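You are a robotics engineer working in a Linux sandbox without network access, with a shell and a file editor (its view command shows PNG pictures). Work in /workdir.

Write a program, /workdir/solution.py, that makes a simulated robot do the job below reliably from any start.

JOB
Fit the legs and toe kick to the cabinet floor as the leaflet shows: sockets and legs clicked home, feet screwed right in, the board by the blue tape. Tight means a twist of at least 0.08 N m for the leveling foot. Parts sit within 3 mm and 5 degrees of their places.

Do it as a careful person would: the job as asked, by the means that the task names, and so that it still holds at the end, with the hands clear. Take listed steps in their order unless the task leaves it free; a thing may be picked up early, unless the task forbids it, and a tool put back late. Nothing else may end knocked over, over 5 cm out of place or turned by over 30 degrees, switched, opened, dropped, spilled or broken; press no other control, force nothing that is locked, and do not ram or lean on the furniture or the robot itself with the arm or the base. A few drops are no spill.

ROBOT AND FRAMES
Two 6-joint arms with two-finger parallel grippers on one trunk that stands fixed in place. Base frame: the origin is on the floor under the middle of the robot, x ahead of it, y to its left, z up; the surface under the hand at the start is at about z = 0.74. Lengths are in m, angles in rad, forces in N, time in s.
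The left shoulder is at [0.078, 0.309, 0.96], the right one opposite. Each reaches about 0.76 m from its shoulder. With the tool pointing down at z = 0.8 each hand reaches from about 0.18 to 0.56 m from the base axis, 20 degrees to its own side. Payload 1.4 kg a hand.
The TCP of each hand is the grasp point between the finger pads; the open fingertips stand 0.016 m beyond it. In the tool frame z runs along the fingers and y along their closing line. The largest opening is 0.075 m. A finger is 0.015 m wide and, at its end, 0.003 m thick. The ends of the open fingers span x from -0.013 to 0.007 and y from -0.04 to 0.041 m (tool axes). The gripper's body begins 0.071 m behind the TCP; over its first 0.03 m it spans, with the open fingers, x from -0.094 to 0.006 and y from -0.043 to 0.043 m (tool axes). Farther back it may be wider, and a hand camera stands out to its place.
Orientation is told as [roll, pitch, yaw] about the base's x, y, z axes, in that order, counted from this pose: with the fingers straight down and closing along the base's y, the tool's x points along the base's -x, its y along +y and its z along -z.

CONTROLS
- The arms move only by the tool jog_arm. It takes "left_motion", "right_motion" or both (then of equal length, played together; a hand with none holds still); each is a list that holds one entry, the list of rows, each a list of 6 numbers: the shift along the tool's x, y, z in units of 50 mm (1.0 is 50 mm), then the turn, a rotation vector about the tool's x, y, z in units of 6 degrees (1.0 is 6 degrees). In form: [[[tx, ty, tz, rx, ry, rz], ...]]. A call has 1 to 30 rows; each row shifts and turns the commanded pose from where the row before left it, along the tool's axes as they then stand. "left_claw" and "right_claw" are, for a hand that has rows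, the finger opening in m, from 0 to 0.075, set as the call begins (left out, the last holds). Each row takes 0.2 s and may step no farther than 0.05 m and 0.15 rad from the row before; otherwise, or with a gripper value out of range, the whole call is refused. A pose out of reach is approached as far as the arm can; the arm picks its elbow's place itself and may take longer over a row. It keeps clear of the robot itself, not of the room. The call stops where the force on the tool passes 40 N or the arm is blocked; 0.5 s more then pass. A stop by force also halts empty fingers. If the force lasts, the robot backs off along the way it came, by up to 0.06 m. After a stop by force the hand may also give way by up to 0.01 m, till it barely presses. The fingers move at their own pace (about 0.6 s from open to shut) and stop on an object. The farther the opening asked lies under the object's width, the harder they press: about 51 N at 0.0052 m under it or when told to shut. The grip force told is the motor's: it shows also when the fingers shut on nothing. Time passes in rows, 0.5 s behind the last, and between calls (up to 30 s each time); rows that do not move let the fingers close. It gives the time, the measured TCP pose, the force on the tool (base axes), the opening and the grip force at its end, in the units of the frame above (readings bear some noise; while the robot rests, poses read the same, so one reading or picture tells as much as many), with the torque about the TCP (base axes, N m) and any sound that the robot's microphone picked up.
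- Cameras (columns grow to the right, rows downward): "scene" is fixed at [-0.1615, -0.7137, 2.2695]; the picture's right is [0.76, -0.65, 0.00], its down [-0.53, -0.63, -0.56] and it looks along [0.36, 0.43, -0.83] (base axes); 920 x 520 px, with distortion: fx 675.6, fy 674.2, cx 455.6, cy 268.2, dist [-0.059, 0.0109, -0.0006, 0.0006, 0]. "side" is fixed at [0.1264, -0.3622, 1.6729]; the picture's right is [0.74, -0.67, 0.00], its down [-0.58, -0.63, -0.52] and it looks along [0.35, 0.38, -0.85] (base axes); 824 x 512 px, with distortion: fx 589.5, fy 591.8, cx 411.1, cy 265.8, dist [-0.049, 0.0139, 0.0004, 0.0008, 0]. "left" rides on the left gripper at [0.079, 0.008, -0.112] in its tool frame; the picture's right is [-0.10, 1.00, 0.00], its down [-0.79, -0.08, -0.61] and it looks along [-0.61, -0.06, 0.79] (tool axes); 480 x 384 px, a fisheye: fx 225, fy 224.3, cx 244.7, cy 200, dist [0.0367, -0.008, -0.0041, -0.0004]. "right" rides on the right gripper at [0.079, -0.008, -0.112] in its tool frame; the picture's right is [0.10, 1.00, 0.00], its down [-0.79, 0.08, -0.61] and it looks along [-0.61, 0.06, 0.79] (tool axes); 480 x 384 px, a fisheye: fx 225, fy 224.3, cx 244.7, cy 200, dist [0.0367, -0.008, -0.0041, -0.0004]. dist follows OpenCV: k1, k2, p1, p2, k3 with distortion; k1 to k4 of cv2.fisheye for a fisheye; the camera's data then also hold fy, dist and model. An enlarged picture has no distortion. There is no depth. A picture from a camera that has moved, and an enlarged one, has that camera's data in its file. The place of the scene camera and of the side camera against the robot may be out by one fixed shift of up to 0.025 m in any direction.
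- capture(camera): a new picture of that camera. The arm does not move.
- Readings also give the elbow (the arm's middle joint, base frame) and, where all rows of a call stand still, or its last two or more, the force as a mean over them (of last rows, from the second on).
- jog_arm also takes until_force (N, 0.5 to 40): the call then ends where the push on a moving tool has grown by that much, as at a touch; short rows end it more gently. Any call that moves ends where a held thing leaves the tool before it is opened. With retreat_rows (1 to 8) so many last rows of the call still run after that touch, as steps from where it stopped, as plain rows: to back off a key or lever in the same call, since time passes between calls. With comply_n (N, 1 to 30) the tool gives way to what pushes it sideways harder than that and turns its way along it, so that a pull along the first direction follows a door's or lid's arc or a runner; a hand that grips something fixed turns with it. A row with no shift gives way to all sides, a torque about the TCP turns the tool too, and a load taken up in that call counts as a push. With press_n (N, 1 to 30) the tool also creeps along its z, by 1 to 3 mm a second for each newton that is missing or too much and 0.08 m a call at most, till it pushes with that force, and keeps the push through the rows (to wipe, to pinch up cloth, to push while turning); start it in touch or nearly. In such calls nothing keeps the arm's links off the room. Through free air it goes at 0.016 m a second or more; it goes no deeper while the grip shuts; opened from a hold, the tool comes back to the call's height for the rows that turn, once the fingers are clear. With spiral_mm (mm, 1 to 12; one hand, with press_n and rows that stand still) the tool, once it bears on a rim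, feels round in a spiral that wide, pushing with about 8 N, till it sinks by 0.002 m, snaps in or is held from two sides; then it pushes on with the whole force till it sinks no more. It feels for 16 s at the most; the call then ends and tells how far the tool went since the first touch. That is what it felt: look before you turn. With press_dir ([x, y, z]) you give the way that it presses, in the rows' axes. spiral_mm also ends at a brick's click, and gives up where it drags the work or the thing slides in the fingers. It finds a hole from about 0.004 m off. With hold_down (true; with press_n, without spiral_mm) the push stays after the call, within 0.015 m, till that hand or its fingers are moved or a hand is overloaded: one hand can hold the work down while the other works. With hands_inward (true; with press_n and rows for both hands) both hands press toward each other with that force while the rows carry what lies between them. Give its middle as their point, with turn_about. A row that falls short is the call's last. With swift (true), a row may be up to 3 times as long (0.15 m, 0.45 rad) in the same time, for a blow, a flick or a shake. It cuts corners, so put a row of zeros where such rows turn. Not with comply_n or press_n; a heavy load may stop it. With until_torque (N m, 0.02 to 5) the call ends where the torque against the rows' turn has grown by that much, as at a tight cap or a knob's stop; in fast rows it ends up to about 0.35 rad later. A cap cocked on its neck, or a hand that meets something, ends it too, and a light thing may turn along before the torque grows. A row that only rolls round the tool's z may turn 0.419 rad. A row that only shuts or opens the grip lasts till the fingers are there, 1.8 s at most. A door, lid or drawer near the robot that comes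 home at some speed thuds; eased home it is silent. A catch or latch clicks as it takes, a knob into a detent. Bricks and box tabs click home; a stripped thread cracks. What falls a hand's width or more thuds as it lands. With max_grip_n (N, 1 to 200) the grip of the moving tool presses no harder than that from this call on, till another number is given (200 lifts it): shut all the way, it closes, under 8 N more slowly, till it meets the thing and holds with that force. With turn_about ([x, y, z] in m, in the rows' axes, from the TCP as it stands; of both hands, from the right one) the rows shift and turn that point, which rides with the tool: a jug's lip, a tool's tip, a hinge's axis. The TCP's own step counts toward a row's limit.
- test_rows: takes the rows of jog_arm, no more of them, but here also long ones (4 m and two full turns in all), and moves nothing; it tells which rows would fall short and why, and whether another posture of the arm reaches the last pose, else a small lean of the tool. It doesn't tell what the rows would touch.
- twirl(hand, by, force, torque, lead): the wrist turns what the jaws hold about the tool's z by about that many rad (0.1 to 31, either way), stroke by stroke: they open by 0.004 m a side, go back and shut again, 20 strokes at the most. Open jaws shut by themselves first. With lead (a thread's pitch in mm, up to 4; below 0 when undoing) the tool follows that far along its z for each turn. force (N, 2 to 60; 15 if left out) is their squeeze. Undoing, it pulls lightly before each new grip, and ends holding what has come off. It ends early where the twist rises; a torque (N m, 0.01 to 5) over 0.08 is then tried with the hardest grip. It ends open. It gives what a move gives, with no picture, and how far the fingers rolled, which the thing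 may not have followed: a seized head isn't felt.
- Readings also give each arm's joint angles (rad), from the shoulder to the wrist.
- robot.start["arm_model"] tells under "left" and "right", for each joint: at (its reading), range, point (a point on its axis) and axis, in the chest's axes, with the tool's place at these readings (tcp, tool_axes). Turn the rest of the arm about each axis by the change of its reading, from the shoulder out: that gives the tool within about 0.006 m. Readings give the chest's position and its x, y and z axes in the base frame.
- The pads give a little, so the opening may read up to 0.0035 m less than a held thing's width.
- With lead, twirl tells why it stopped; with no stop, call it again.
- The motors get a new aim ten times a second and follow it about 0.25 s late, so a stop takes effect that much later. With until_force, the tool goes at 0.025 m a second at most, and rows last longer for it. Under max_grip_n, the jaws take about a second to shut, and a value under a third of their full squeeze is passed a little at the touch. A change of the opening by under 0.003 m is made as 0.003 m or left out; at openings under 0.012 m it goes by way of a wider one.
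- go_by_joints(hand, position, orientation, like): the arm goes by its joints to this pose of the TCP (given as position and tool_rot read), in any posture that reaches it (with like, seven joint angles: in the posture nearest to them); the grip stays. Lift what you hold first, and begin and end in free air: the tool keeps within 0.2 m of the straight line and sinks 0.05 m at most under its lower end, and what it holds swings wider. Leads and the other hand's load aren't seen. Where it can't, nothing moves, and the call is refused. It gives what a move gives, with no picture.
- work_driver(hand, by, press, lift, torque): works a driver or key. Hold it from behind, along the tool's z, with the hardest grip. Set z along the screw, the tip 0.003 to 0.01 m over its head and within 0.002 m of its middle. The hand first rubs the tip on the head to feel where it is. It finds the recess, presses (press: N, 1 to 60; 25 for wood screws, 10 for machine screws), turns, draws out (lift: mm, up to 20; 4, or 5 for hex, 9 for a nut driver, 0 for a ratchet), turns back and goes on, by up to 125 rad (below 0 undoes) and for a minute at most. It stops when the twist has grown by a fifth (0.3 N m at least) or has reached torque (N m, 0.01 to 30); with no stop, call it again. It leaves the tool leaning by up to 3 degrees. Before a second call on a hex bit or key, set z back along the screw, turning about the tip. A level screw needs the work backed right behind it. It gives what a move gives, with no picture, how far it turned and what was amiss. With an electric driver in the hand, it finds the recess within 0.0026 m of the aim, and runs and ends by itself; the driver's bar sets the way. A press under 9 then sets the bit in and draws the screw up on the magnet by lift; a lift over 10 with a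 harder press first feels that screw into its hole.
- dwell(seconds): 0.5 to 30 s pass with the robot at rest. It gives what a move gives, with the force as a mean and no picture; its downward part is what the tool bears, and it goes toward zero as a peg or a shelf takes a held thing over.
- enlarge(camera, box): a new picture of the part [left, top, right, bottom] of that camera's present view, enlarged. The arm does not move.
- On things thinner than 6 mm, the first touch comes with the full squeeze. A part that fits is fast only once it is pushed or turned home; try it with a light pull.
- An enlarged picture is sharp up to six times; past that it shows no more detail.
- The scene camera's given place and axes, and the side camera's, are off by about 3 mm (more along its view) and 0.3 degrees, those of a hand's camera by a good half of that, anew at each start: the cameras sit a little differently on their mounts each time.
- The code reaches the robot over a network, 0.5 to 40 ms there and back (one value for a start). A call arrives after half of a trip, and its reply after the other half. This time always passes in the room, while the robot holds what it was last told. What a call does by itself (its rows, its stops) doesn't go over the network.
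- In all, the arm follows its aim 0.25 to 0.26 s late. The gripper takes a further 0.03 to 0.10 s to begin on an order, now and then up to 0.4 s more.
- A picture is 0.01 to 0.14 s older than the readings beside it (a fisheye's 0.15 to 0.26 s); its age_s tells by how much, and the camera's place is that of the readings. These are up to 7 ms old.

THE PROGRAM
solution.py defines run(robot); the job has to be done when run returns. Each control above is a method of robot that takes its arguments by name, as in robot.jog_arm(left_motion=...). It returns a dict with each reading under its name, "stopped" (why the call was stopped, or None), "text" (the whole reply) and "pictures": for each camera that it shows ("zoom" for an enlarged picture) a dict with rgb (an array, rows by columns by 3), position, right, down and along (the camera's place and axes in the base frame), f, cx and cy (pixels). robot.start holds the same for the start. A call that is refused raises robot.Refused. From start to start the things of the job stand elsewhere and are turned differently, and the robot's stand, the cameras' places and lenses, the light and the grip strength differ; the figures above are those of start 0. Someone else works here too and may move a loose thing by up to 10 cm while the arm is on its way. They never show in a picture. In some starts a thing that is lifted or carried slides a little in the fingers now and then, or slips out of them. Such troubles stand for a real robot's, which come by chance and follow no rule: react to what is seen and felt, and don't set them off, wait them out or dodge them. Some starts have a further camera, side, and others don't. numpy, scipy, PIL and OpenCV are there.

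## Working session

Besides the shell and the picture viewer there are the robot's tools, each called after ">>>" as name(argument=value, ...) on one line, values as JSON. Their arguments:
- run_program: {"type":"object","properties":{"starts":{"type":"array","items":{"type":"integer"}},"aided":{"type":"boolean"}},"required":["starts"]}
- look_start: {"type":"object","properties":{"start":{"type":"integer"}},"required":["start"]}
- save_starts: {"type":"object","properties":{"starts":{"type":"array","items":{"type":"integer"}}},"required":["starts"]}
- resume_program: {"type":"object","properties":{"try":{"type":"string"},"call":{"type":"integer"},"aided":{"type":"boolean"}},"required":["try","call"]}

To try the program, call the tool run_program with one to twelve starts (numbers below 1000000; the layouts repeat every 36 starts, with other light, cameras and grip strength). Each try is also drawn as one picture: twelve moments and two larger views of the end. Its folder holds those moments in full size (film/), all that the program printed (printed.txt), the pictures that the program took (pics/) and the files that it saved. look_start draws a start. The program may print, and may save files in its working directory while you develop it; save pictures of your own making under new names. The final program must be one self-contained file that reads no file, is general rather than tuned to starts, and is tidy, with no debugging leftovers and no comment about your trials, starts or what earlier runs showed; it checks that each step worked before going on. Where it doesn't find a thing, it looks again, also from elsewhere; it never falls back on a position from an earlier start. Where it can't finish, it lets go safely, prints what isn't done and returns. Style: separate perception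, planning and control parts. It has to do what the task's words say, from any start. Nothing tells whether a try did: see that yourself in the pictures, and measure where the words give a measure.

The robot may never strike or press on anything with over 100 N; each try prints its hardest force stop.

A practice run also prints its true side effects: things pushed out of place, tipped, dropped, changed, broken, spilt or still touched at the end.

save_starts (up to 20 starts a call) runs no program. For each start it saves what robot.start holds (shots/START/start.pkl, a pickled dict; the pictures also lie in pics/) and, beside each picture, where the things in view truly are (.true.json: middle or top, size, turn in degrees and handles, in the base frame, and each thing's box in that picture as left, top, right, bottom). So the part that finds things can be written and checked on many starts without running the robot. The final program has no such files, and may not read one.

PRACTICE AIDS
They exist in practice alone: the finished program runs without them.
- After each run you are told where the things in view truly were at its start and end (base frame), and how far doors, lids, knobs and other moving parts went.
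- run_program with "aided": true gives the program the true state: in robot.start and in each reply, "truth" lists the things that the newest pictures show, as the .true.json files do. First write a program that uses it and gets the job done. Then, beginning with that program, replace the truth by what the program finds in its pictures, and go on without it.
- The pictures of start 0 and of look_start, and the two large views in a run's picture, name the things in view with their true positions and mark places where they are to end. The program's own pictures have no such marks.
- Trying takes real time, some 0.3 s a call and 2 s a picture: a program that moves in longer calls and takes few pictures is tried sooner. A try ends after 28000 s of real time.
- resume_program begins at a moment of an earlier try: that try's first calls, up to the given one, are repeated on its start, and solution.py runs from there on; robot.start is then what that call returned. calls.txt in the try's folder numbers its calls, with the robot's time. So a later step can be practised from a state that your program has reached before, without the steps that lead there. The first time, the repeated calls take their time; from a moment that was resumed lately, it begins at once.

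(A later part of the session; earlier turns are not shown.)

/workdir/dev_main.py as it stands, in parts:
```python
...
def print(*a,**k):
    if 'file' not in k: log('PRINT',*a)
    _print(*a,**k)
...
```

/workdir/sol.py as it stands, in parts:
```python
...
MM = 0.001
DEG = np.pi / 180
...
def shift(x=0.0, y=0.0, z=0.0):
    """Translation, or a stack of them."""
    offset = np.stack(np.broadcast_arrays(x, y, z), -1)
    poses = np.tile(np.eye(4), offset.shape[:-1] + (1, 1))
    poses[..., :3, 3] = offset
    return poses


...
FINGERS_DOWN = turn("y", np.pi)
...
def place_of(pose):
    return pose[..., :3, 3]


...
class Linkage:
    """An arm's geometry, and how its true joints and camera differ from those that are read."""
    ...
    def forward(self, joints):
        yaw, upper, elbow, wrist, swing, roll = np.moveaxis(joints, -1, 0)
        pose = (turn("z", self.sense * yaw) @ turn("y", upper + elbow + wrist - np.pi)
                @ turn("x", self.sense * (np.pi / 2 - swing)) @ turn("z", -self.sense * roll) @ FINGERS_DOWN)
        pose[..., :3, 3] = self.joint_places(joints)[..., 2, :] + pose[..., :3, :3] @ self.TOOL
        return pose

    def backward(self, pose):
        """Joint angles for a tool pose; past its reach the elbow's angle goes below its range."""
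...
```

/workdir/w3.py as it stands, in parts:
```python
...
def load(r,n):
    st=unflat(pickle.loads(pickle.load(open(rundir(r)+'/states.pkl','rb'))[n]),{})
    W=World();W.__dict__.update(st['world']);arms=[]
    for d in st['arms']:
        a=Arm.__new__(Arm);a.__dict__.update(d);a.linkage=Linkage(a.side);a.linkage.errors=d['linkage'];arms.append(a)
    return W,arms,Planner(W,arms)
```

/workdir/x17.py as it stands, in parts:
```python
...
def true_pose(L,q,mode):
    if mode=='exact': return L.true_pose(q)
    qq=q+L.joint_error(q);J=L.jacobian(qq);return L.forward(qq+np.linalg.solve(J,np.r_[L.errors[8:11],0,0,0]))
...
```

```bash
cd /workdir; cat src/b_see.py
```

```text
# ======================================================================================
# Perception
# ======================================================================================


def picture_pose(picture):
    """The pose of a picture's camera, as the robot reads it."""
    pose = shift(*picture["position"])
    pose[:3, :3] = Rotation.from_matrix(np.c_[picture["right"], picture["down"], picture["along"]]).as_matrix()
    return pose


class View:
    """A picture from a hand camera; mount is the camera's pose in the tool frame."""

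    def __init__(self, picture, linkage, mount, opening):
        self.linkage, self.mount = linkage, mount
        self.joints = linkage.backward(picture_pose(picture) @ inverse(mount))
        self.rgb = np.asarray(picture["rgb"], np.float32)
        self.log = np.log(self.rgb + 10)
        self.focal = np.array([picture["f"], picture.get("fy") or picture["f"]])
        self.centre = np.array([picture["cx"], picture["cy"]])
        self.fisheye = picture["dist"] if picture.get("model") == "fisheye" else None
        self.size = np.array(self.rgb.shape[1::-1])
        self.update_pose()
        self.open = self._open_pixels(opening)

    def update_pose(self):
        self.pose = self.linkage.camera_pose(self.joints, self.mount)
        self.eye = place_of(self.pose)

    def _bent(self, angle):
        return angle * np.polyval([*self.fisheye[::-1], 1.0], angle ** 2)

    def pixels_of(self, local):
        if self.fisheye is None:
            return self.centre + self.focal * local[..., :2] / np.maximum(local[..., 2:], 1e-3)
        off_axis = np.hypot(local[..., 0], local[..., 1]) + 1e-12
        angle = np.minimum(np.arctan2(off_axis, local[..., 2]), 1.5)
        return self.centre + self.focal * local[..., :2] * (self._bent(angle) / off_axis)[..., None]

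    def project(self, points):
        return self.pixels_of((points - self.eye) @ self.pose[:3, :3])

    def on_plane(self, pixels, height):
        """Where the rays of these pixels meet a level plane."""
        flat = (np.asarray(pixels, float) - self.centre) / self.focal
        if self.fisheye is not None:
            angles = np.linspace(0, 1.5, 150)
            flat = unit(flat) * np.tan(np.interp(np.linalg.norm(flat, axis=-1, keepdims=True), self._bent(angles), angles))
        rays = np.concatenate([flat, np.ones_like(flat[..., :1])], -1) @ self.pose[:3, :3].T
        return self.eye + rays * (height - self.eye[2]) / np.minimum(rays[..., 2:], -1e-3)

    def scale(self, point):
        """Pixels per metre at a point."""
        return self.focal[0] / np.linalg.norm(point - self.eye)

    def fill(self, mask, pixels, value):
        hull = cv2.convexHull(np.clip(pixels, -4000, 4000).round().astype(np.int32))
        cv2.fillConvexPoly(mask, hull, value)

    def _open_pixels(self, opening):
        """Mask of the pixels that show neither the robot's hand nor the rim of the lens."""
        mask = np.zeros(self.rgb.shape[:2], np.uint8)
        mask[3:-3, 3:-3] = 1
        if self.fisheye is not None:
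            mask &= cv2.circle(np.zeros_like(mask), tuple(int(c) for c in self.centre), int(1.1 * self.focal[0]), 1, -1)
        bodies = [HAND_BODY.corners()]
        for side, outline in itertools.product((-1, 1), (FINGER[:4], FINGER[2:6], FINGER[4:])):
            x, z, thickness = outline.T
            bodies.append(np.vstack([np.c_[x, side * (opening / 2 + out), z] for out in (0 * x, thickness)]))
        for corners in bodies:
            padded = (corners[:, None] + 2.5 * MM * np.vstack([np.eye(3), -np.eye(3)])).reshape(-1, 3)
            spans = (corners[:, None] + corners[None]).reshape(-1, 3) / 2
            self.fill(mask, self.pixels_of(apply(inverse(self.mount), np.vstack([padded, spans]))), 0)
        return mask.astype(np.float32)

    def shows(self, points, others=(), tints=None):
        """Which points are in the picture, not hidden by the hand or the others, and not seen against those tints."""
        seen = sample(self.open, self.project(points)) > 0.5
        rays = points - self.eye
        for thing in others:
            if np.linalg.norm(np.cross(unit(rays), thing.middle - self.eye), axis=1).min(initial=1) < 1.1 * thing.shape.radius:
                entry = thing.shape.entry(apply(inverse(thing.pose), self.eye), rays @ thing.pose[:3, :3], -1 * MM)
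                seen &= entry > (9.0 if np.array_equal(thing.shape.tints, tints) else 0.985)
        return seen

    def cover(self, mask, thing, value):
        for solid in thing.shape.solids:
            self.fill(mask, self.project(apply(thing.pose, solid.corners())), value)


def sample(image, pixels):
    """Image values at an array of pixel places; zero outside the image."""
    if pixels.size == 0:
        return np.zeros(pixels.shape[:-1] + image.shape[2:])
    grid = pixels.reshape(-1, pixels.shape[-2] if pixels.ndim > 1 else 1, 2).astype(np.float32)
    return cv2.remap(image, grid, None, cv2.INTER_LINEAR).reshape(pixels.shape[:-1] + image.shape[2:])


class Outline:
    """The edges of a shape that a view should show, and how they move in it when the shape moves."""

    def __init__(self, view, shape, pose, others=()):
        eye = apply(inverse(pose), view.eye)
        edges = np.vstack([shape.edges] + [self._flanks(solid, eye, shape.spacing) for solid in shape.solids if solid.round])
        rays = edges[:, :3] - eye
        seen = np.ones(len(edges), bool) if shape.flat else shape.entry(eye, rays, 0.3 * MM) > 1
        seen &= np.linalg.norm(np.cross(edges[:, 3:], unit(rays)), axis=1) > 0.2
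        self.expected = np.count_nonzero(seen)
        seen &= view.shows(apply(pose, edges[:, :3]), others, shape.tints)
        edges, rays = edges[seen], rays[seen]
        across = np.cross(edges[:, 3:], UP) if shape.flat else unit(np.cross(edges[:, 3:], rays))
        if shape.flat:
            self.border = np.ones(len(edges), bool)
        else:
            ahead, behind = (np.isfinite(shape.entry(eye, rays + side * 1.2 * MM * across)) for side in (1, -1))
            self.border = ahead != behind
            across[ahead & ~behind] *= -1
        self.view, self.shape = view, shape
        self.points, self.tangents, self.across = edges[:, :3], edges[:, 3:], across
        self.move_to(pose)

    @staticmethod
    def _flanks(solid, eye, spacing):
        """The two lines along which the sight grazes a cylinder."""
        radius, (bottom, top) = solid.half[0] / MM, (solid.middle[2] + np.array([-1, 1]) * solid.half[2]) / MM
        spread = np.arccos(min(1.0, solid.half[0] / (np.hypot(*eye[:2]) + 1e-9)))
        feet = [radius * np.array([np.cos(a), np.sin(a)]) for a in np.arctan2(eye[1], eye[0]) + np.array([-spread, spread])]
        return np.vstack([line((*foot, bottom), (*foot, top), spacing) for foot in feet])[:None if spread > 0.2 else 0]

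    def move_to(self, pose):
        """Project the edges anew; flow tells how their pixels follow a twist about the shape's middle."""
        points, rotation = apply(pose, self.points), pose[:3, :3]
        self.pixels = self.view.project(points)
        slope = np.stack([self.view.project(points + 1e-5 * axis) - self.pixels for axis in np.eye(3)], -1) / 1e-5
        tangents = unit(np.einsum("nij,nj->ni", slope, self.tangents @ rotation.T))
        self.normals = tangents[:, ::-1] * [1, -1]
        self.normals *= np.sign(np.einsum("ni,nij,nj->n", self.normals, slope, self.across @ rotation.T))[:, None]
        levers = points - apply(pose, self.shape.middle)
        self.flow = np.concatenate([slope, np.cross(levers[:, None], slope)], -1)
        self.normal_flow = np.einsum("ni,nij->nj", self.normals, self.flow)


@dataclass
class Sighting:
    pose: np.ndarray
    covariance: np.ndarray
    match: float  # share of the edges in view, or of the border alone, that the picture bears out
    detail: float  # that share of all those edges
    in_view: float  # share of the edges that nothing hides

    def good(self, match=0.55, in_view=0.25):
        return self.match >= match and self.in_view >= in_view


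def doubt(millimetres, degrees, frame=np.eye(4)):
    """Covariance of a twist from its standard deviations along and about a frame's axes."""
    axes = np.kron(np.eye(2), frame[:3, :3])
    sizes = np.r_[np.broadcast_to(millimetres, 3) * MM, np.broadcast_to(degrees, 3) * DEG]
    return axes @ np.diag(sizes ** 2) @ axes.T


def search(view, shape, pose, covariance, others=(), rounds=7, count=500):
    """Coarse pose: draw poses round the guess and close in on those whose border has the most contrast."""
    outline = Outline(view, shape, pose, others)
    if np.count_nonzero(outline.border) < 10:
        return pose, 0.0
    random = np.random.default_rng(0)
    tinted = view.log @ shape.tints.T
    scale = view.scale(apply(pose, shape.middle))
    reaches = np.maximum(np.array([1.3, shape.spacing * (4.8 if shape.flat else 1.6)]) * MM * scale, [1.5, 2.0])
    information, spread, total, best = inverse(covariance), 2.0 * covariance, np.zeros(6), 0.0
    for _ in range(rounds):
        used = np.flatnonzero(outline.border)
        used = used[::1 + len(used) // 160]
        twists = random.standard_normal((count, 6)) @ np.linalg.cholesky(spread).T
        twists[0] = 0
        reach = np.clip(0.7 * np.sqrt(np.mean((twists @ outline.normal_flow[used].T) ** 2)), *reaches)
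        image = np.atleast_3d(cv2.blur(tinted, (2 * int(0.7 * reach) + 1,) * 2))
        pixels = outline.pixels[used] + (twists @ outline.flow[used].reshape(-1, 6).T).reshape(count, -1, 2)
        inner, outer = pixels - reach * outline.normals[used], pixels + reach * outline.normals[used]
        contrast = np.tanh(1.3 * (sample(image, inner) - sample(image, outer)).max(-1))
        scores = (contrast * sample(view.open, inner) * sample(view.open, outer)).mean(1)
        order = np.argsort(0.004 * np.einsum("ni,ij,nj->n", twists + total, information, twists + total) - scores)
        elite = twists[order[:count // 16]]
        step, best = elite[:len(elite) // 3].mean(0), scores[order[0]]
        spread = 1.3 * (elite - step).T @ (elite - step) / len(elite) + 0.04 * spread
        pose, total = moved(pose, step, apply(pose, shape.middle)), total + step
        outline.move_to(pose)
    return pose, float(best)


def find_edges(view, outline, reach):
    """Offset along each normal to the best edge within reach, and how clear that edge is."""
    steps = np.arange(-reach - 3, reach + 3.01, 0.5)
    colours = sample(view.rgb, outline.pixels[:, None] + steps[:, None] * outline.normals[:, None]) + 10
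    light = colours ** 1.6
    slope = np.linalg.norm(gaussian_filter1d(light, 1.6, axis=1, order=1), axis=2)
    change = gaussian_filter1d(np.log(colours), 1.6, axis=1, order=1) * 5
    contrast = np.where(outline.border[:, None], outline.shape.contrast(-change), 1.2 * np.linalg.norm(change, axis=2))
    peaks = np.zeros(slope.shape, bool)
    peaks[:, 1:-1] = (slope[:, 1:-1] >= slope[:, :-2]) & (slope[:, 1:-1] > slope[:, 2:])
    merit = peaks * (np.abs(steps) <= reach) * np.clip(contrast, 0, 0.8) * (1 - 0.5 * (steps / reach) ** 2)
    rows, best = np.arange(len(merit)), np.clip(merit.argmax(1), 1, len(steps) - 2)
    before, at, after = (slope[rows, best + k] for k in (-1, 0, 1))
    offsets = steps[best] + 0.25 * np.clip((before - after) / np.minimum(before - 2 * at + after, -1e-6), -1, 1)
    return offsets, np.clip((merit[rows, best] - 0.08) / 0.2, 0, 1)


def refine(view, shape, pose, guess, covariance, others=()):
    """Exact pose: fit the shape's edges to those of the picture, starting near them."""
    information = inverse(covariance)
    grain = max(0.6, 0.35 * MM * view.scale(apply(pose, shape.middle)))
    centred = shift(*shape.middle)
    for width in (4.0, 2.5, 1.6, 1.0, 1.0):
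        outline = Outline(view, shape, pose, others)
        if np.count_nonzero(outline.border) < 10:
            return Sighting(guess, covariance, 0.0, 0.0, 0.0)
        offsets, clear = find_edges(view, outline, round(2 * width * grain) + 1)
        trust = 1 / (1 + clear.sum() / (40 if shape.flat else 12)) / grain ** 2  # neighbouring points err alike
        flow, strayed, twist = outline.normal_flow, twist_between(guess @ centred, pose @ centred), np.zeros(6)
        for _ in range(4):
            misses = offsets - flow @ twist
            weights = trust * clear * np.where(outline.border, 1, 0.6) / (1 + (misses / (width * grain)) ** 2) ** 2
            normal = flow.T @ (flow * weights[:, None]) + information
            twist = np.linalg.solve(normal, flow.T @ (weights * offsets) - information @ strayed)
        pose = moved(pose, twist, apply(pose, shape.middle))
    hits = (np.abs(offsets - flow @ twist) < 1.6 * grain) & (clear > 0.4)
    return Sighting(pose, inverse(normal), max(hits[outline.border].mean(), hits.mean()), hits.mean(), len(hits) / outline.expected)


def locate(view, shape, guess, covariance, others=()):
    """Where a thing is that should be near the guess."""
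    starts = [search(view, shape, guess, covariance, others)[0], guess]
    sightings = [refine(view, shape, starts[0], guess, covariance, others)]
    if sightings[0].match < 0.85:
        starts[0] = search(view, shape, guess, 2 * covariance, others, rounds=9, count=1200)[0]
        sightings += [refine(view, shape, start, guess, covariance, others) for start in starts]
    return max(sightings, key=lambda sighting: (sighting.match + sighting.detail) * min(sighting.in_view, 0.5) ** 0.3)


def carried(lever):
    """The matrix that takes a twist about one point to the same twist about a point that lies the lever away."""
    matrix = np.eye(6)
    matrix[:3, 3:] = np.cross(np.eye(3), lever).T
    return matrix


def pivot_doubt(lever, millimetres, degrees):
    """Covariance of a thing's twist when it may shift, and turn about a pivot from which it lies the lever away."""
    return carried(lever) @ doubt(millimetres, degrees) @ carried(lever).T


def camera_doubt(view, point, millimetres, degrees):
    """Covariance of a thing's seeming twist about a point, when the camera's own pose is in doubt."""
    return pivot_doubt(point - view.eye, millimetres, degrees)


def from_above(view, image, xs, ys, height):
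    """The image laid out on a level grid, and the mask of the cells that the view shows."""
    pixels = view.project(np.stack(np.broadcast_arrays(xs[None], ys[:, None], height), -1))
    return sample(image, pixels), sample(view.open, pixels)


def guess_panel(view, count=4):
    """The likeliest poses of a bright oblong with a blue strip on it."""
    cell = 6 * MM
    xs, ys = np.arange(-0.05, 0.95, cell), np.arange(-0.6, 0.8, cell)
    log, shown = from_above(view, view.log, xs, ys, PANEL_Z)
    bright, blue = log[..., 2], log[..., 2] - log[..., 0]
    bright = np.tanh(3 * (bright - np.percentile(bright[shown > 0], 95) + 0.4)) * shown
    blue = np.tanh(3 * np.maximum(blue - np.median(blue[bright > 0.5]) - 0.2, 0)) * shown
    grid = np.stack(np.meshgrid(*[np.arange(-48, 49) * cell] * 2, [0.0]), -1)[:, :, 0]
    found = []
    for yaw in np.arange(0, 360, 4) * DEG:
        x, y, _ = np.moveaxis(apply(turn("z", -yaw), grid), -1, 0) / MM
        outside = np.maximum(np.abs(x) - 205, np.abs(y) - 135)
        strip = (np.abs(x) < 100) & (np.abs(y - 86) < 16)
        inner, outer = (outside < 0) & (outside > -36), (outside > 0) & (outside < 36)
        score = (cv2.filter2D(bright.astype(np.float32), -1, (inner / inner.sum() - outer / outer.sum()).astype(np.float32))
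                 + cv2.filter2D(blue.astype(np.float32), -1, (strip / strip.sum()).astype(np.float32)))
        row, column = np.unravel_index(score.argmax(), score.shape)
        found.append((score.max(), shift(xs[column], ys[row], PANEL_Z) @ turn("z", yaw)))
    return [pose for _, pose in sorted(found, key=lambda item: -item[0])[:3 * count:3]]


def blobs(view, shape, middle, span, known):
    """Places within span of the middle where something of a shape's colour stands out, the clearest first."""
    cell, height = 4 * MM, TABLE_Z + 22 * MM
    xs, ys = (np.arange(centre - span, centre + span, cell) for centre in middle[:2])
    unknown = np.ones(view.open.shape, np.uint8)
    for thing in known:
        view.cover(unknown, thing, 0)
    tinted, shown = from_above(view, view.log @ shape.tints.mean(0), xs, ys, height)
    weight = shown * from_above(view, cv2.erode(unknown, np.ones((5, 5))).astype(np.float32), xs, ys, height)[0]

    def mean(size):
        return cv2.GaussianBlur(tinted * weight, (0, 0), size / cell) / (cv2.GaussianBlur(weight, (0, 0), size / cell) + 0.05)

    response = (mean(13 * MM) - mean(45 * MM)) * cv2.GaussianBlur(weight, (0, 0), 8 * MM / cell)
    rows, columns = np.nonzero((response > 0.2) & (response == cv2.dilate(response, np.ones((9, 9)))))
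    order = np.argsort(-response[rows, columns])
    return [np.array([xs[column], ys[row], height]) for row, column in zip(rows[order], columns[order])]


def identify(view, shapes, spot, support, others, least=0.62):
    """Which of the shapes rests near the spot, and how; None if none of them matches that well."""
    found, aim_doubt = [], camera_doubt(view, spot, 3, 0.6)
    for shape, tilt in [(shape, tilt) for shape in shapes for tilt in shape.tilts]:
        count = 1 if shape.round and abs(np.sin(tilt)) < 0.1 else 8
        guesses = [shape.resting(spot, support, tilt, k * (1 if shape is LEG else 2) * np.pi / count) for k in range(count)]
        trials = [(*search(view, shape, guess, aim_doubt + doubt((spread, spread, 1), (1.5, 1.5, 18)), others, count=300 + 600 // count), guess)
                  for guess in guesses for spread in ((12, 4) if count == 1 else (12,))]
        for pose, score, guess in sorted(trials, key=lambda trial: -trial[1])[:2]:
            if score > 0.3:
                guess = moved(guess, twist_between(guess, pose) * [1, 1, 0, 0, 0, 1])
                sighting = refine(view, shape, pose, guess, aim_doubt + doubt((6, 6, 1), (2, 2, 10)), others)
                likely = 0.15 * (tilt == 0) - 0.1 * (tilt > 3)
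                if sighting.match > 0.5 and has_colour(view, shape, sighting.pose, others):
                    found.append((sighting.match + 0.5 * sighting.detail + likely, sighting, shape))
    _, sighting, shape = max(found, key=lambda item: item[0], default=(0, None, None))
    return Thing(shape, sighting.pose, shape is not LEG) if found and sighting.good(max(least, 1.42 - sighting.in_view), 0.55) else None


def has_colour(view, shape, pose, others):
    """Whether the inside of a shape's outline has that shape's colour, nearly all the way round."""
    outline = Outline(view, shape, pose, others)
    if np.count_nonzero(outline.border) < 10:
        return False
    pixels, across = outline.pixels[outline.border], outline.normals[outline.border] * 2 * MM * view.scale(place_of(pose))
    change = sample(view.log, pixels - across) - sample(view.log, pixels + across)
    least, usual = np.percentile(shape.contrast(change), [25, 50])
    brighter, on_wood = np.median(change.mean(1)), np.median(change[:, 2] - change[:, 0]) > 0.15
    if shape is FOOT:
        return least > (0.45 if on_wood else 0.25) and usual < 3 and (-0.3 if on_wood else -0.75) < brighter < 0.6
    return least > 0.28 and usual > 0.45 and (shape is CLIP or brighter < -0.22)


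def tell_ends(view, leg, others):
    """Settle which way round a leg is, if the view shows whether one of its ends is open."""
    upper = apply(inverse(leg.pose), view.eye)[2] > 40 * MM
    end = (leg.pose if upper else leg.pose @ LEG_FLIPPED) @ shift(0, 0, 80 * MM)
    bore = apply(end, np.vstack([circle(radius, 0, 12)[:, :3] for radius in (3, 6, 8.5)]))
    rim = apply(end, circle(13.3, 0, 24)[:, :3])
    if unit(view.eye - place_of(end)) @ end[:3, 2] > 0.25 and view.shows(np.vstack([bore, rim]), others).mean() > 0.9:
        grey = view.log.mean(2)
        depth = np.median(sample(grey, view.project(rim))) - np.percentile(sample(grey, view.project(bore)), 30)
        if depth > 0.3 or abs(depth) < 0.12:
            leg.pose = leg.pose if upper == (depth > 0.3) else leg.pose @ LEG_FLIPPED
            leg.ends_known = True


def find_channel(view, home, others):
    """The pose of a fitted clip that may be turned any way from its home; None if its channel is hidden."""
    others, trials = [*others, Thing(CLIP_RING, home)], []
    for guess in home @ turn("z", np.arange(0, 360, 20) * DEG):
        unsure = pivot_doubt(guess[:3, :3] @ CLIP_CHANNEL.middle, 1.0, (0.3, 0.3, 8))
        pose, score = search(view, CLIP_CHANNEL, guess, unsure, others, rounds=5, count=160)
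        trials.append(((score - 0.3) * np.count_nonzero(Outline(view, CLIP_CHANNEL, pose, others).border), pose, unsure))
    _, pose, unsure = max(trials, key=lambda trial: trial[0])
    sighting = refine(view, CLIP_CHANNEL, pose, pose, unsure, others)
    return home @ turn("z", yaw_of(inverse(home) @ sighting.pose)) if sighting.good(0.45, 0.3) else None


def calibrate(panel_pose, looks):
    """Fit the arms' errors and the panel's pose to (view, sighting of the panel) pairs; returns that pose."""
    linkages = list(dict.fromkeys(view.linkage for view, _ in looks))
    seen = []
    for view, sighting in looks:
        lever = carried(place_of(sighting.pose) - place_of(view.linkage.true_pose(view.joints)))
        play = lever @ view.linkage.jacobian(view.joints) * 0.15 * DEG
        weight = inverse(np.linalg.cholesky(sighting.covariance + play @ play.T + doubt(0.5, 0.05)))
        seen.append((view, inverse(view.pose) @ sighting.pose, weight))

    def panel_at(values):
        return shift(values[0], values[1], 0) @ level(panel_pose, PANEL_Z) @ turn("z", values[2])

    def misses(values):
        for linkage, errors in zip(linkages, values[3:].reshape(len(linkages), -1)):
            linkage.errors = errors * Linkage.ERROR_SIZE
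        return np.concatenate([values[3:]] + [
            weight @ twist_between(panel_at(values), view.linkage.camera_pose(view.joints, view.mount) @ local)
            for view, local, weight in seen])

    start = np.concatenate([np.zeros(3)] + [linkage.errors / Linkage.ERROR_SIZE for linkage in linkages])
    best = least_squares(misses, start, loss="soft_l1", f_scale=2.0, x_scale="jac", max_nfev=25).x
    misses(best)
    for (view, sighting), (_, local, _) in zip(looks, seen):
        view.update_pose()
        sighting.pose = view.pose @ local
    return panel_at(best)


def find_rack(panel, sockets):
    """The pose of the strip in which the sockets stand: along the line that most of them are on, beside the panel."""
    spots = [apply(inverse(panel.pose), thing.middle)[:2] for thing in sockets if lean_of(thing.pose) < 0.1]
    best = 0, None
    for first, second in itertools.permutations([spot for spot in spots if abs(spot[0]) < 0.3], 2):
        along = unit(second - first)
        votes = sum(abs((spot - first) @ [along[1], -along[0]]) < 4 * MM for spot in spots)
        if along[1] > np.cos(9 * DEG) and votes > best[0]:
            middle = first + along * (25 * MM - first[1])
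            best = votes, level(panel.pose @ shift(*middle) @ turn("z", -np.arcsin(along[0])), TABLE_Z)
    return best[1]
```

```bash
cd /workdir; cat x15.py | head -50; echo ------; cat x17.py; echo -----; cat dev_1.py; echo ----; cat dv.sh ed.py; ls
```

```text
from w0 import *
import sys
out={}
for d in sorted(glob.glob('runs/030*')+glob.glob('runs/031*')+['runs/029_start3','runs/029_start4']):
    r=d[5:];s=int(r.split('start')[1])
    if s in out: continue
    st=pickle.load(open(d+'/states.pkl','rb'));st=pickle.loads(st[min(st)]);st=dict(st[1])
    arms=[dict(a[1]) for a in st['arms']];W=dict(st['world'][1]);Pb=W['panel'][3]['pose'];P=tpanel(s%36)
    A={a['side']:a for a in arms};rows=[]
    for f in pics(r)[2:22]:
        h=f.split('_')[-1][:-4]
        if h not in A: continue
        L=Linkage(h);L.errors=A[h]['linkage'];v=View(loadpic(f),L,A[h]['mount'],.075)
        x=locate(v,PANEL,Pb,camera_doubt(v,place_of(Pb),4,1))
        if x.good(.7,.3): rows.append(dict(side=h,joints=v.joints,mount=v.mount,local=inverse(v.pose)@x.pose,cov=x.covariance,believed=x.pose,errors=L.errors))
    out[s]=dict(P=P,Pb=Pb,rows=rows);print(s,len(rows),end='; ',flush=True)
pickle.dump(out,open('cal.pkl','wb'))
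------
from u1 import *
import sys
np.set_printoptions(precision=1,suppress=True,linewidth=200)
D=pickle.load(open('cal.pkl','rb'))
SZ=np.r_[np.array([1.5,1.5,1.5,3.5,3.5,3.5,.6,.6])*DEG,[30*MM]*3,[1.7*MM]*3,[.17*DEG]*3]
def true_pose(L,q,mode):
    if mode=='exact': return L.true_pose(q)
    qq=q+L.joint_error(q);J=L.jacobian(qq);return L.forward(qq+np.linalg.solve(J,np.r_[L.errors[8:11],0,0,0]))
def fit(d,mode,SZ,freeP):
    Ls={h:Linkage(h) for h in('left','right')}
    Wt=[]
    for x in d['rows']:
        L=Ls[x['side']];lever=carried(place_of(x['believed'])-place_of(L.true_pose(x['joints'])));play=lever@L.jacobian(x['joints'])*.05*DEG
        Wt.append(inverse(np.linalg.cholesky(x['cov']+play@play.T+doubt(.5,.05))))
    def f(v):
        for L,e in zip(Ls.values(),v[3:].reshape(2,-1)): L.errors=e*SZ
        P=shift(v[0]*freeP[0],v[1]*freeP[0],0)@d['P']@turn('z',v[2]*freeP[1])
        return np.concatenate([v]+[w@twist_between(P,true_pose(Ls[x['side']],x['joints'],mode)@moved(x['mount'],Ls[x['side']].errors[11:])@x['local']) for x,w in zip(d['rows'],Wt)])
    r=least_squares(f,np.zeros(37),loss='soft_l1',f_scale=2,max_nfev=15);f(r.x);return r,Ls
if __name__=='__main__':
  for s,d in D.items():
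    if len(d['rows'])<10: continue
    r0,_=fit(d,'exact',Linkage.ERROR_SIZE,(.1,.1));r1,Ls=fit(d,'exact',SZ,(.5*MM,.3*DEG));r2,_=fit(d,'lin',SZ,(.5*MM,.3*DEG))
    print(s,'cost old %.0f new %.0f lin %.0f'%(r0.cost,r1.cost,r2.cost),end=' | ')
    for L in Ls.values(): print(L.errors[:8]/DEG,L.errors[8:11]/MM,end=' ')
    print(flush=True);d['fit']={h:L.errors for h,L in Ls.items()}
  pickle.dump(D,open('cal2.pkl','wb'))
-----
@guarded
def run(robot):
    job=setup(robot)
    try:
        if job.persist(job.prepare):
            for t in job.world.loose: log(brief(t),t.ends_known)
            log('panel',mm(place_of(job.world.panel.pose)),'%.1f'%(yaw_of(job.world.panel.pose)/DEG))
            G['verbose']=1;checkpoint(job,'room')
            if job.persist(job.make_room): job.work()
        if not job.persist(job.withdraw): job.give_up()
        job.report()
    finally: finish(job)
----
#!/bin/bash
cd /workdir; ./mk.sh; cat sol.py dev_head.py dev_main.py $1 > solution.py; python -c "import solution"
import re
def sub(p,a,b,n=1):
    p='/workdir/src/'+p if '.' in p and not p.startswith('dev') else '/workdir/'+p
    s=open(p).read();assert s.count(a)>=1,('missing',a[:60]);assert n==0 or s.count(a)==n,('count',s.count(a),a[:60]);open(p,'w').write(s.replace(a,b))
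def method(p,name,new):
    """replace a def (method or function) by new text"""
    p='/workdir/src/'+p;L=open(p).read().split('\n')
    idx=[i for i,l in enumerate(L) if re.match(r'\s*def %s\('%name,l)];assert len(idx)==1,(name,idx)
    i=idx[0];ind=len(L[i])-len(L[i].lstrip());j=i+1
    while j<len(L) and (not L[j].strip() or len(L[j])-len(L[j].lstrip())>ind): j+=1
    while not L[j-1].strip(): j-=1
    while L[i-1].strip().startswith('@'): i-=1
    if not new.strip(): j+=1
    L[i:j]=new.strip('\n').split('\n') if new.strip() else [];open(p,'w').write('\n'.join(L))
__pycache__
cal.pkl
cal2.pkl
dev_1.py
dev_2.py
dev_head.py
dev_main.py
dev_r.py
dev_s.py
dev_survey.py
dev_t.py
dev_x.py
dev_y.py
devcam.py
devexp.py
devkin.py
devlib.py
dv.sh
e1.py
e2.py
ed.py
lg.sh
lib_truth.py
log.txt
m0.txt
m1.txt
mk.sh
mock.py
pics
runs
shots
show_truth.py
sol.py
solution.py
src
src_bak1
src_bak2
src_bak3
src_bak4
start0
t1.py
t2.py
t3.py
t4.py
t5.py
t6.py
t7.py
t8.py
t9.py
u1.py
u2.py
u3.py
u4.py
u5.py
u6.py
u7.py
u8.py
u9.py
v
w0.py
w1.py
w2.py
w3.py
w4.py
w5.py
w6.py
x1.py
x10.py
x11.py
x12.py
x13.py
x14.py
x15.py
x16.py
x17.py
x18.py
x2.py
x3.py
x4.py
x5.py
x6.py
x7.py
x8.py
x9.py
y1.py
y2.py
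z1.py
z2.py
z3.py
z4.py
z5.py
```

```bash
cd /workdir; cp -r src src_bak5; cat dev_head.py dev_main.py; echo ----; cat dev_r.py; echo; echo ----; cat dev_x.py; python - <<'E'
import pickle,numpy as np
from u1 import *
np.set_printoptions(precision=1,suppress=True,linewidth=200)
D=pickle.load(open('cal2.pkl','rb'))
for s,d in D.items():
    if 'fit' not in d: continue
    print(s,end=' ')
    for h,e in d['fit'].items():
        L=Linkage(h);L.errors=e
        q=L.backward(shift(.38,L.base[1]*.6,.82)@FINGERS_DOWN)
        print(h[0],e[:6]/DEG,e[8:11]/MM,'tcp',(place_of(L.true_pose(q))-place_of(L.forward(q)))/MM,end=' ')
    print()
E
```

```text
# ---------------------------------------------------------------- dev
import pickle,time,sys,traceback
np.set_printoptions(precision=4,suppress=True,linewidth=200)
class Spy:
    def __init__(s,robot):
        s.r=robot;s.start=robot.start;s.Refused=robot.Refused;s.n=0;s.truth=robot.start.get('truth');s.clock=robot.start.get('clock',0);s.pic=None;s.npic=0;s.last=None
    def __getattr__(s,name):
        f=getattr(s.r,name)
        def g(**k):
            r=f(**k);s.n+=1;s.clock=r.get('clock',s.clock);s.last=r
            if r.get('pictures'): s.pic=list(r['pictures'].values())[0];s.truth=r.get('truth');s.npic+=1
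            return r
        return g
def packed(p):
    q=dict(p);q['rgb']=cv2.imencode('.jpg',np.asarray(p['rgb'],np.uint8),[cv2.IMWRITE_JPEG_QUALITY,97,cv2.IMWRITE_JPEG_SAMPLING_FACTOR,cv2.IMWRITE_JPEG_SAMPLING_FACTOR_444])[1];return q
def guarded(f):
    def g(robot):
        try: f(robot)
        except Exception as e:
            tb=traceback.extract_tb(e.__traceback__);print('CRASH',repr(e),[(t.name,t.lineno) for t in tb[-4:]])
    return g

import io,functools,os
LOG=open('log.txt','w');G={}
def log(*a):
    s=G.get('spy');print('%4d %6.1f'%((s.n,s.clock) if s else (0,0)),*a,file=LOG,flush=True)
def mm(v): return '['+' '.join('%.1f'%x for x in np.ravel(v)/MM)+']'
def dg(v): return '['+' '.join('%.1f'%x for x in np.ravel(v)/DEG)+']'
def tw(a,b): t=twist_between(a,b);return mm(t[:3])+dg(t[3:])
def brief(x):
    if isinstance(x,Arm): return x.side
    if isinstance(x,Shape): return x.name
    if isinstance(x,Thing): return '%s@%s/%.0f'%(x.shape.name,mm(x.middle),lean_of(x.pose)/DEG)
    if isinstance(x,Move): return '%s %s c%.1f lean%.0f al%.0f %s'%(x.arm.side,brief(x.thing),x.cost,np.arccos(-(x.thing.pose@x.grasp)[2,2].clip(-1,1))/DEG,np.arccos(-x.grasp[2,2].clip(-1,1))/DEG,'final' if x.final else 'stage'+mm(place_of(x.goal)))
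    if isinstance(x,(str,int,bool)): return str(x)
    if isinstance(x,float): return '%.4f'%x
    return ''
def trace(cls,name,after=None,before=True):
    f=getattr(cls,name)
    @functools.wraps(f)
    def g(self,*a,**k):
        if before: log(name,*[b for b in map(brief,a) if b])
        r=f(self,*a,**k)
        if after:
            t=after(self,r,*a)
            if t: log('   ',name,'>',t)
        return r
    setattr(cls,name,g)
SHAPES={s.name:s for s in (CLIP_RING,CLIP_CHANNEL,PANEL,SOCKET,LEG,FOOT,CLIP,BOARD,LEAFLET,RACK,ROBOT_BEAM,HAND,LINK)}
class Pk(pickle.Pickler):
    def persistent_id(s,o):
        if isinstance(o,Shape): return o.name
        if isinstance(o,Spy): return 'spy'
        if isinstance(o,View) : return 'view'
class Up(pickle.Unpickler):
    def persistent_load(s,i): return G['spy'] if i=='spy' else None if i=='view' else SHAPES[i]
    def find_class(s,m,n): return globals()[n] if n in globals() and m.split('.')[0] not in('numpy','builtins') else super().find_class(m,n)
def state(job):
    return dict(world=job.world.__dict__,arms=[{**a.__dict__,'linkage':a.linkage.errors} for a in job.arms])
def flat(o):
    if isinstance(o,(Thing,Load)):
        if id(o) not in flat.seen: flat.seen[id(o)]=('OBJ',type(o).__name__,id(o),{k:flat(v) for k,v in o.__dict__.items()})
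        return flat.seen[id(o)]
    if isinstance(o,Shape): return ('SHAPE',o.name)
    if isinstance(o,(Spy,View)): return None
    if isinstance(o,dict): return ('DICT',[(flat(k),flat(v)) for k,v in o.items()])
    if isinstance(o,list): return [flat(v) for v in o]
    if isinstance(o,tuple): return ('TUP',[flat(v) for v in o])
    return o
def unflat(o,seen):
    if isinstance(o,list): return [unflat(v,seen) for v in o]
    if not isinstance(o,tuple): return o
    if o[0]=='SHAPE': return SHAPES[o[1]]
    if o[0]=='DICT': return {unflat(k,seen):unflat(v,seen) for k,v in o[1]}
    if o[0]=='TUP': return tuple(unflat(v,seen) for v in o[1])
    if o[2] not in seen: seen[o[2]]=globals()[o[1]](**{k:unflat(v,seen) for k,v in o[3].items()})
    return seen[o[2]]
STATES={};CALLS=[]
def checkpoint(job,tag=''):
    flat.seen={};STATES[G['spy'].n]=pickle.dumps(flat(state(job)));pickle.dump(STATES,open('states.pkl','wb'));log('CHECKPOINT',tag)
def restore(job,folder,n):
    st=unflat(pickle.loads(pickle.load(open(folder+'/states.pkl','rb'))[n]),{})
    job.world.__dict__.update(st['world'])
    for a,d in zip(job.arms,st['arms']):
        a.linkage.errors=d['linkage']
        for k in d:
            if k not in('robot','linkage','lens'): setattr(a,k,d[k])
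_cap=Spy.__getattr__
def _spy(s,name):
    g=_cap(s,name)
    def h(**k):
        r=g(**k)
        if name in('capture','enlarge'): s.cam=k['camera']
        elif r.get('stopped') or r.get('heard'): log('      !',str(r.get('stopped'))[15:75],'|',r.get('heard'),[r.get(h+'_force') for h in('left','right') if h+'_motion' in k] if r.get('heard') else '')
        if name=='jog_arm' and 'job' in G:
            a=[a for a in G['job'].arms if a.side+'_motion' in k][0];CALLS.append((s.n,a.side,a.aim,k,{x:y for x,y in r.items() if x.startswith(a.side) or x in('stopped','heard')},sys._getframe(3).f_code.co_name))
        return r
    return h
Spy.__getattr__=_spy
def pic(): return '#%d'%(G['spy'].npic+G.get('pic0',0))
VIEWS=[]
_locate=locate
def locate(view,shape,guess,cov,others=()):
    s=_locate(view,shape,guess,cov,others)
    if G.get('verbose'):
        log('      see',pic(),shape.name,'m%.2f d%.2f v%.2f'%(s.match,s.detail,s.in_view),tw(guess@shift(*shape.middle),s.pose@shift(*shape.middle)))
        VIEWS.append(dict(n=G['spy'].n,pic=G['spy'].npic+G.get('pic0',0),side='left' if view.linkage.sense<0 else 'right',errors=view.linkage.errors.copy(),mount=view.mount,width=[a.width for a in G['job'].arms if a.linkage is view.linkage][0],shape=shape.name,guess=guess.copy(),cov=cov,pose=s.pose.copy(),others=[(o.shape.name,o.pose.copy()) for o in others]))
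    return s
_print=print
def print(*a,**k):
    if 'file' not in k: log('PRINT',*a)
    _print(*a,**k)
def tru(job,hole,names=('leveling foot','cabinet leg','leg socket','toe kick clip')):
    T=G['spy'].truth
    if not T: return ''
    T=T['things'] if isinstance(T,dict) else T
    f=[t for t in T if t['name']=='cabinet floor']
    if f: G['tp']=f[0]
    f=G.get('tp')
    if not f: return ''
    P=shift(*f['centre'][:2],PANEL_Z)@turn('z',f['yaw']*DEG);out=[]
    for t in T:
        p=apply(inverse(P),np.array(t['centre']))/MM
        if hole is None:
            if t['name']=='toe kick board': out.append('board%s t%s y%.0f'%(mm(p*MM),t['tilt'],wrap((t['yaw']-f['yaw'])*DEG)/DEG))
        elif t['name'] in names and np.hypot(*(p[:2]-HOLES[hole]))<25:
            out.append('%s(%.0f %.0f %.0f t%s y%.0f)'%(t['name'].split()[-1],*(p[:2]-HOLES[hole]),p[2],t['tilt'],wrap((t['yaw']-f['yaw'])*DEG)/DEG))
    return ' T:'+' '.join(out)
def true_seat(arm):
    T=G['spy'].truth
    if not T or not arm.load: return ''
    T=T['things'] if isinstance(T,dict) else T
    th=arm.load.thing;c=[t for t in T if t['name'].split()[-1]==th.shape.name]
    if not c: return ''
    t=min(c,key=lambda t:np.linalg.norm(t['centre']-th.middle))
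    return ' T%s t%s/%.0f'%(mm(t['centre']-th.middle),t['tilt'],lean_of(th.pose)/DEG)
def setup(robot):
    spy=G['spy']=Spy(robot);job=G['job']=Job(spy)
    for n in('take','set_down','rake','pull_panel','insert','screw','let_go','back_off','put_aside','take_board','insert_board','tighten_with_clip','straighten','lift_off'):
        if hasattr(Fitter,n): trace(Fitter,n)
    trace(Fitter,'stroke',lambda s,r,c,hole,*a:'%.0f tw %.2f add %.2f'%(s.world.turned[hole]/DEG,c.twists[-1],c.added_twist),False)
    trace(Fitter,'foot_height',lambda s,r,arm,hole,*a:'h %.1f off%s'%(r/MM,mm(apply(inverse(s.world.home(FOOT,hole)),s.world.fitted[FOOT,hole].middle)[:2]))+tru(job,hole),False)
    trace(Crank,'miss',lambda s,r,*a:'@%.0f '%(s.angle/DEG)+mm(r[:3])+dg(r[3:]),False)
    trace(Crank,'swing',lambda s,r,*a:s.push and '@%.0f F%s T%s'%(s.angle/DEG,s.arm.force.round(0),s.arm.torque),False)
    def after_go(s,r,depth,force=0,*a):
        t='%.1f/%.0fN%s d %.1f off%s F%s T%s'%(depth/MM,force,' wig' if a else '',s.depth/MM,tw(shift(*s.depth*s.down)@s.start@shift(*s.point),s.arm.pose@shift(*s.point)),s.arm.force.round(0),s.arm.torque)
        if G.get('flex') and force>=10:
            v=s.arm.view();W=job.world;g=W.panel.pose;x=_locate(v,PANEL,g,camera_doubt(v,place_of(g),5,1.5),job.scout.in_the_way(s.arm))
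            true=g@inverse(x.pose)@s.arm.linkage.true_pose(s.arm.joints);t+=' cam'+tw(s.arm.pose,true)
            G.setdefault('FLEX',[]).append((s.arm.side,s.arm.linkage.errors.copy(),s.arm.joints,true,s.arm.force,s.arm.torque,force,x.match,s.point));pickle.dump(G['FLEX'],open('flex.pkl','wb'))
        return t
    trace(Plunge,'go',after_go,False)
    trace(Fitter,'close_in',lambda s,r,arm,th,g,*a:tw(th.pose@g,arm.pose),False)
    trace(Scout,'gauge',lambda s,r,arm,hole,*a:tw(spun_like(r,arm.load.thing.pose) if arm.load.thing.shape.round else r,arm.load.thing.pose)+' rl%.1f'%(lean_of(r,s.world.panel.pose)/DEG)+tru(job,hole),False)
    f4=Scout.sight_load
    def sight_load(s,arm,margin,*a):
        old=arm.load.seat.copy();r=f4(s,arm,margin,*a);mid=shift(*arm.load.thing.shape.middle)
        if not r or np.abs(old-arm.load.seat).max()>1e-6: log('   seat',margin,r,tw(old@mid,arm.load.seat@mid),true_seat(arm))
        return r
    Scout.sight_load=sight_load
    trace(Scout,'check_panel',lambda s,r:mm(place_of(s.world.panel.pose))+'%.1f'%(yaw_of(s.world.panel.pose)/DEG),False)
    trace(Arm,'grip',lambda s,r,*a:'w %.1f'%(s.width/MM),False)
    for n in('find_missing','learn_ends','find_board','find_panel','check_panel'): trace(Scout,n,lambda s,r,*a:'',n!='learn_ends')
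    f=Job.bring
    def bring(self,shape,hole,*a):
        checkpoint(self,'%s %s'%(shape.name,hole));return f(self,shape,hole,*a)
    Job.bring=bring
    trace(Scout,'clip_turn',lambda s,r,w,hole:('None' if r is None else '%.1f'%(r/DEG))+' @%.0f'%(s.world.turned[hole]/DEG)+tru(job,hole,('toe kick clip','leveling foot')),False)
    trace(Scout,'post_watcher',lambda s,r,arm,p,*a:mm(apply(inverse(s.world.panel.pose),place_of(r.pose@r.mount))),False)
    trace(Scout,'gauge_board',lambda s,r,b,*a:tw(np.eye(4),inverse(s.world.home(BOARD,None))@b.pose)+tru(job,None) if b in s.world.fitted.values() else '',False)
    trace(Scout,'gauge_held_board',lambda s,r,arm,w:tw(np.eye(4),inverse(r)@arm.load.thing.pose)+' F'+str(arm.force.round(0))+tru(job,None),False)
    f3=Job.fit_board
    def fit_board(self,*a): checkpoint(job,'board');return f3(self,*a)
    Job.fit_board=fit_board
    f2=Fitter.screw
    def screw(self,*a): checkpoint(job,'screw');return f2(self,*a)
    Fitter.screw=screw
    return job
def finish(job):
    checkpoint(job,'end');pickle.dump(VIEWS,open('views.pkl','wb'));pickle.dump(CALLS,open('calls.pkl','wb'))
    _print('t %.0f n %d fitted %d'%(G['spy'].clock,G['spy'].n,len(job.world.fitted)))
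----
@guarded
def run(robot):
    job=setup(robot)
    key=round(robot.start['clock'],1)
    folder,n=min(RESUME,key=lambda r:abs(r[2]-key))[:2]
    restore(job,'/workdir/runs/'+folder,n);G['spy'].n+=n;G['pic0']=len(robot.start.get('pictures') or {})
    for a in job.arms: a.note(robot.start)
    try:
        G['verbose']=1;G['flex']=FLEX
        job.TRIES=3
        STEP(job)
    finally: finish(job)

----
RESUME=[('027_start5',513,687.8)]
FLEX=False
def STEP(job): job.work()
3 l [ 0.1 -0.3 -0.1  3.3 -0.2 -0.2] [11.7  0.7 -7.6] tcp [ 0.4  3.6 -2.9] r [0.1 0.  0.  2.4 0.6 1.1] [ 8.6  1.2 -3.2] tcp [-0.1 -2.2 -1.4] 
4 l [-0.2 -0.3 -0.2 -1.  -0.   0.6] [-7.  -0.3 -4.2] tcp [ 0.1 -1.8 -1.8] r [ 0.1 -0.3  0.2 -3.4  1.3 -0.3] [-15.    1.8   0.2] tcp [-0.9  2.8 -2.7] 
25 l [-0.4 -0.8 -0.3  5.9  1.   2. ] [22.4 -5.6 -9.2] tcp [ 2.7  4.6 -1.3] r [ 0.4 -0.2 -0.2  3.5  2.  -0.6] [11.4  3.8 -4.9] tcp [ 0.3 -4.2 -1.7] 
38 l [-0.5  0.1 -0.3 -0.4 -2.1  2.4] [-3.   5.9 -3.3] tcp [ 0.3  0.1 -2.5] r [-0.7 -0.1  0.4 -1.3 -1.  -2.8] [-4.8  2.1 -1.6] tcp [-1.2 -0.4 -3.6] 
42 l [-0.  -0.6 -0.1  3.4 -0.3  1.2] [14.4  1.4 -5.9] tcp [ 1.4  4.1 -1. ] r [-0.4  0.5 -0.1  2.   0.8 -0.3] [ 5.7  1.6 -4.1] tcp [-1.7 -5.8 -6.1] 
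44 l [ 0.5 -0.7  0.3 -2.6 -0.4 -0.5] [-9.6  6.  -2.2] tcp [-0.8 -0.9 -1.4] r [-0.3 -0.1 -0.2  2.5  0.9 -0.7] [ 3.7  4.1 -3.7] tcp [-2.8 -2.9 -1.1] 
46 l [-0.4 -0.4  0.1  1.1 -1.1 -0.6] [ 3.4  0.5 -4.5] tcp [-0.5  1.1 -2.9] r [ 0.5 -0.2  0.4  0.4  1.6  2.2] [ 3.1  0.7 -0.6] tcp [-0.1 -0.8 -1.1] 
47 l [ 0.  -0.3  0.  -3.8  0.8  0.2] [-16.5  -2.4  -2.5] tcp [ 0.6 -5.9 -3.2] r [-2.  -1.1  1.  -4.3 -0.6  2.8] [-30.9  10.3  -7.8] tcp [-16.    6.2  -7.4] 
51 l [ 0.2 -1.5  1.1 -1.4  0.3  4.9] [-2.   3.7 -2.3] tcp [-0.7 -0.8 -1.1] r [ 0.8  0.1  0.3 -2.2  3.8 -2.2] [-10.3   7.4   2.9] tcp [-1.4  2.4 -1. ] 
57 l [-0.2  0.2  0.1 -6.   0.2 -1.3] [-28.6  -2.1   1.9] tcp [-1.8 -8.3 -1.7] r [-0.6  0.2 -1.2  1.9 -1.4  2.4] [ 0.5 -3.8 -6.8] tcp [ 0.7 -1.4 -2.6] 
63 l [-0.8 -0.2  0.1  1.1 -1.1  0.4] [ 1.8 -1.2 -4.6] tcp [-0.9  1.  -2.8] r [ 0.4 -0.9  0.7 -0.1  1.   1.7] [ 4.7 -2.  -1.6] tcp [ 2.3 -2.1 -1.2] 
64 l [-0.3 -0.4  0.2 -1.3  0.1 -2.6] [-8.2 -4.6 -3.1] tcp [-1.3 -2.5 -2.3] r [ 0.7  0.6 -0.6  3.3  0.7 -5.6] [13.  -0.9 -2.4] tcp [ 3.1 -6.1 -0.4] 
0 l [ 1.  -0.7 -0.  -0.6  2.1 -0.1] [-1.2  0.4 -5.4] tcp [ 2.8 -0.5 -3.4] r [-0.3 -0.2  0.6 -2.2  1.9 -5.3] [-11.3   9.5   1.4] tcp [-2.7  0.3 -1.4] 
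21 l [-0.  -0.1  0.8 -7.7  0.3 -1.1] [-29.   -2.3  11.5] tcp [-5.8 -8.2  5. ] r [-0.2  0.2  0.1  0.5 -1.4  2.8] [ 2.4 -7.  -0.4] tcp [-1.2 -3.1 -1.5] 
23 l [-0.  -1.6  1.3 -1.8  0.3 -0.8] [-3.3 -1.9 -1. ] tcp [-1.2 -0.8 -0.4] r [ 1.5  2.  -1.1  4.2  3.   0.3] [14.1 -6.6  3.5] tcp [ 5.5 -9.3  0.1] 
27 l [-0.7 -0.4  0.1  1.1 -1.2  0.6] [ 1.6 -0.6 -4.5] tcp [-1.6  0.7 -2.3] r [ 0.4 -0.8  1.1 -0.2  1.1  1.7] [ 3.1 -1.9  0.8] tcp [ 0.2 -2.2  1.1] 
5 l [-0.  -0.5  0.1  3.1  1.1 -1.9] [13.  -3.5 -6.6] tcp [ 2.3  4.9 -2.7] r [ 0.5 -0.1  0.3 -1.9  1.6 -1.4] [-5.8  0.3  1.6] tcp [ 1.6  0.1 -0.4] 
```

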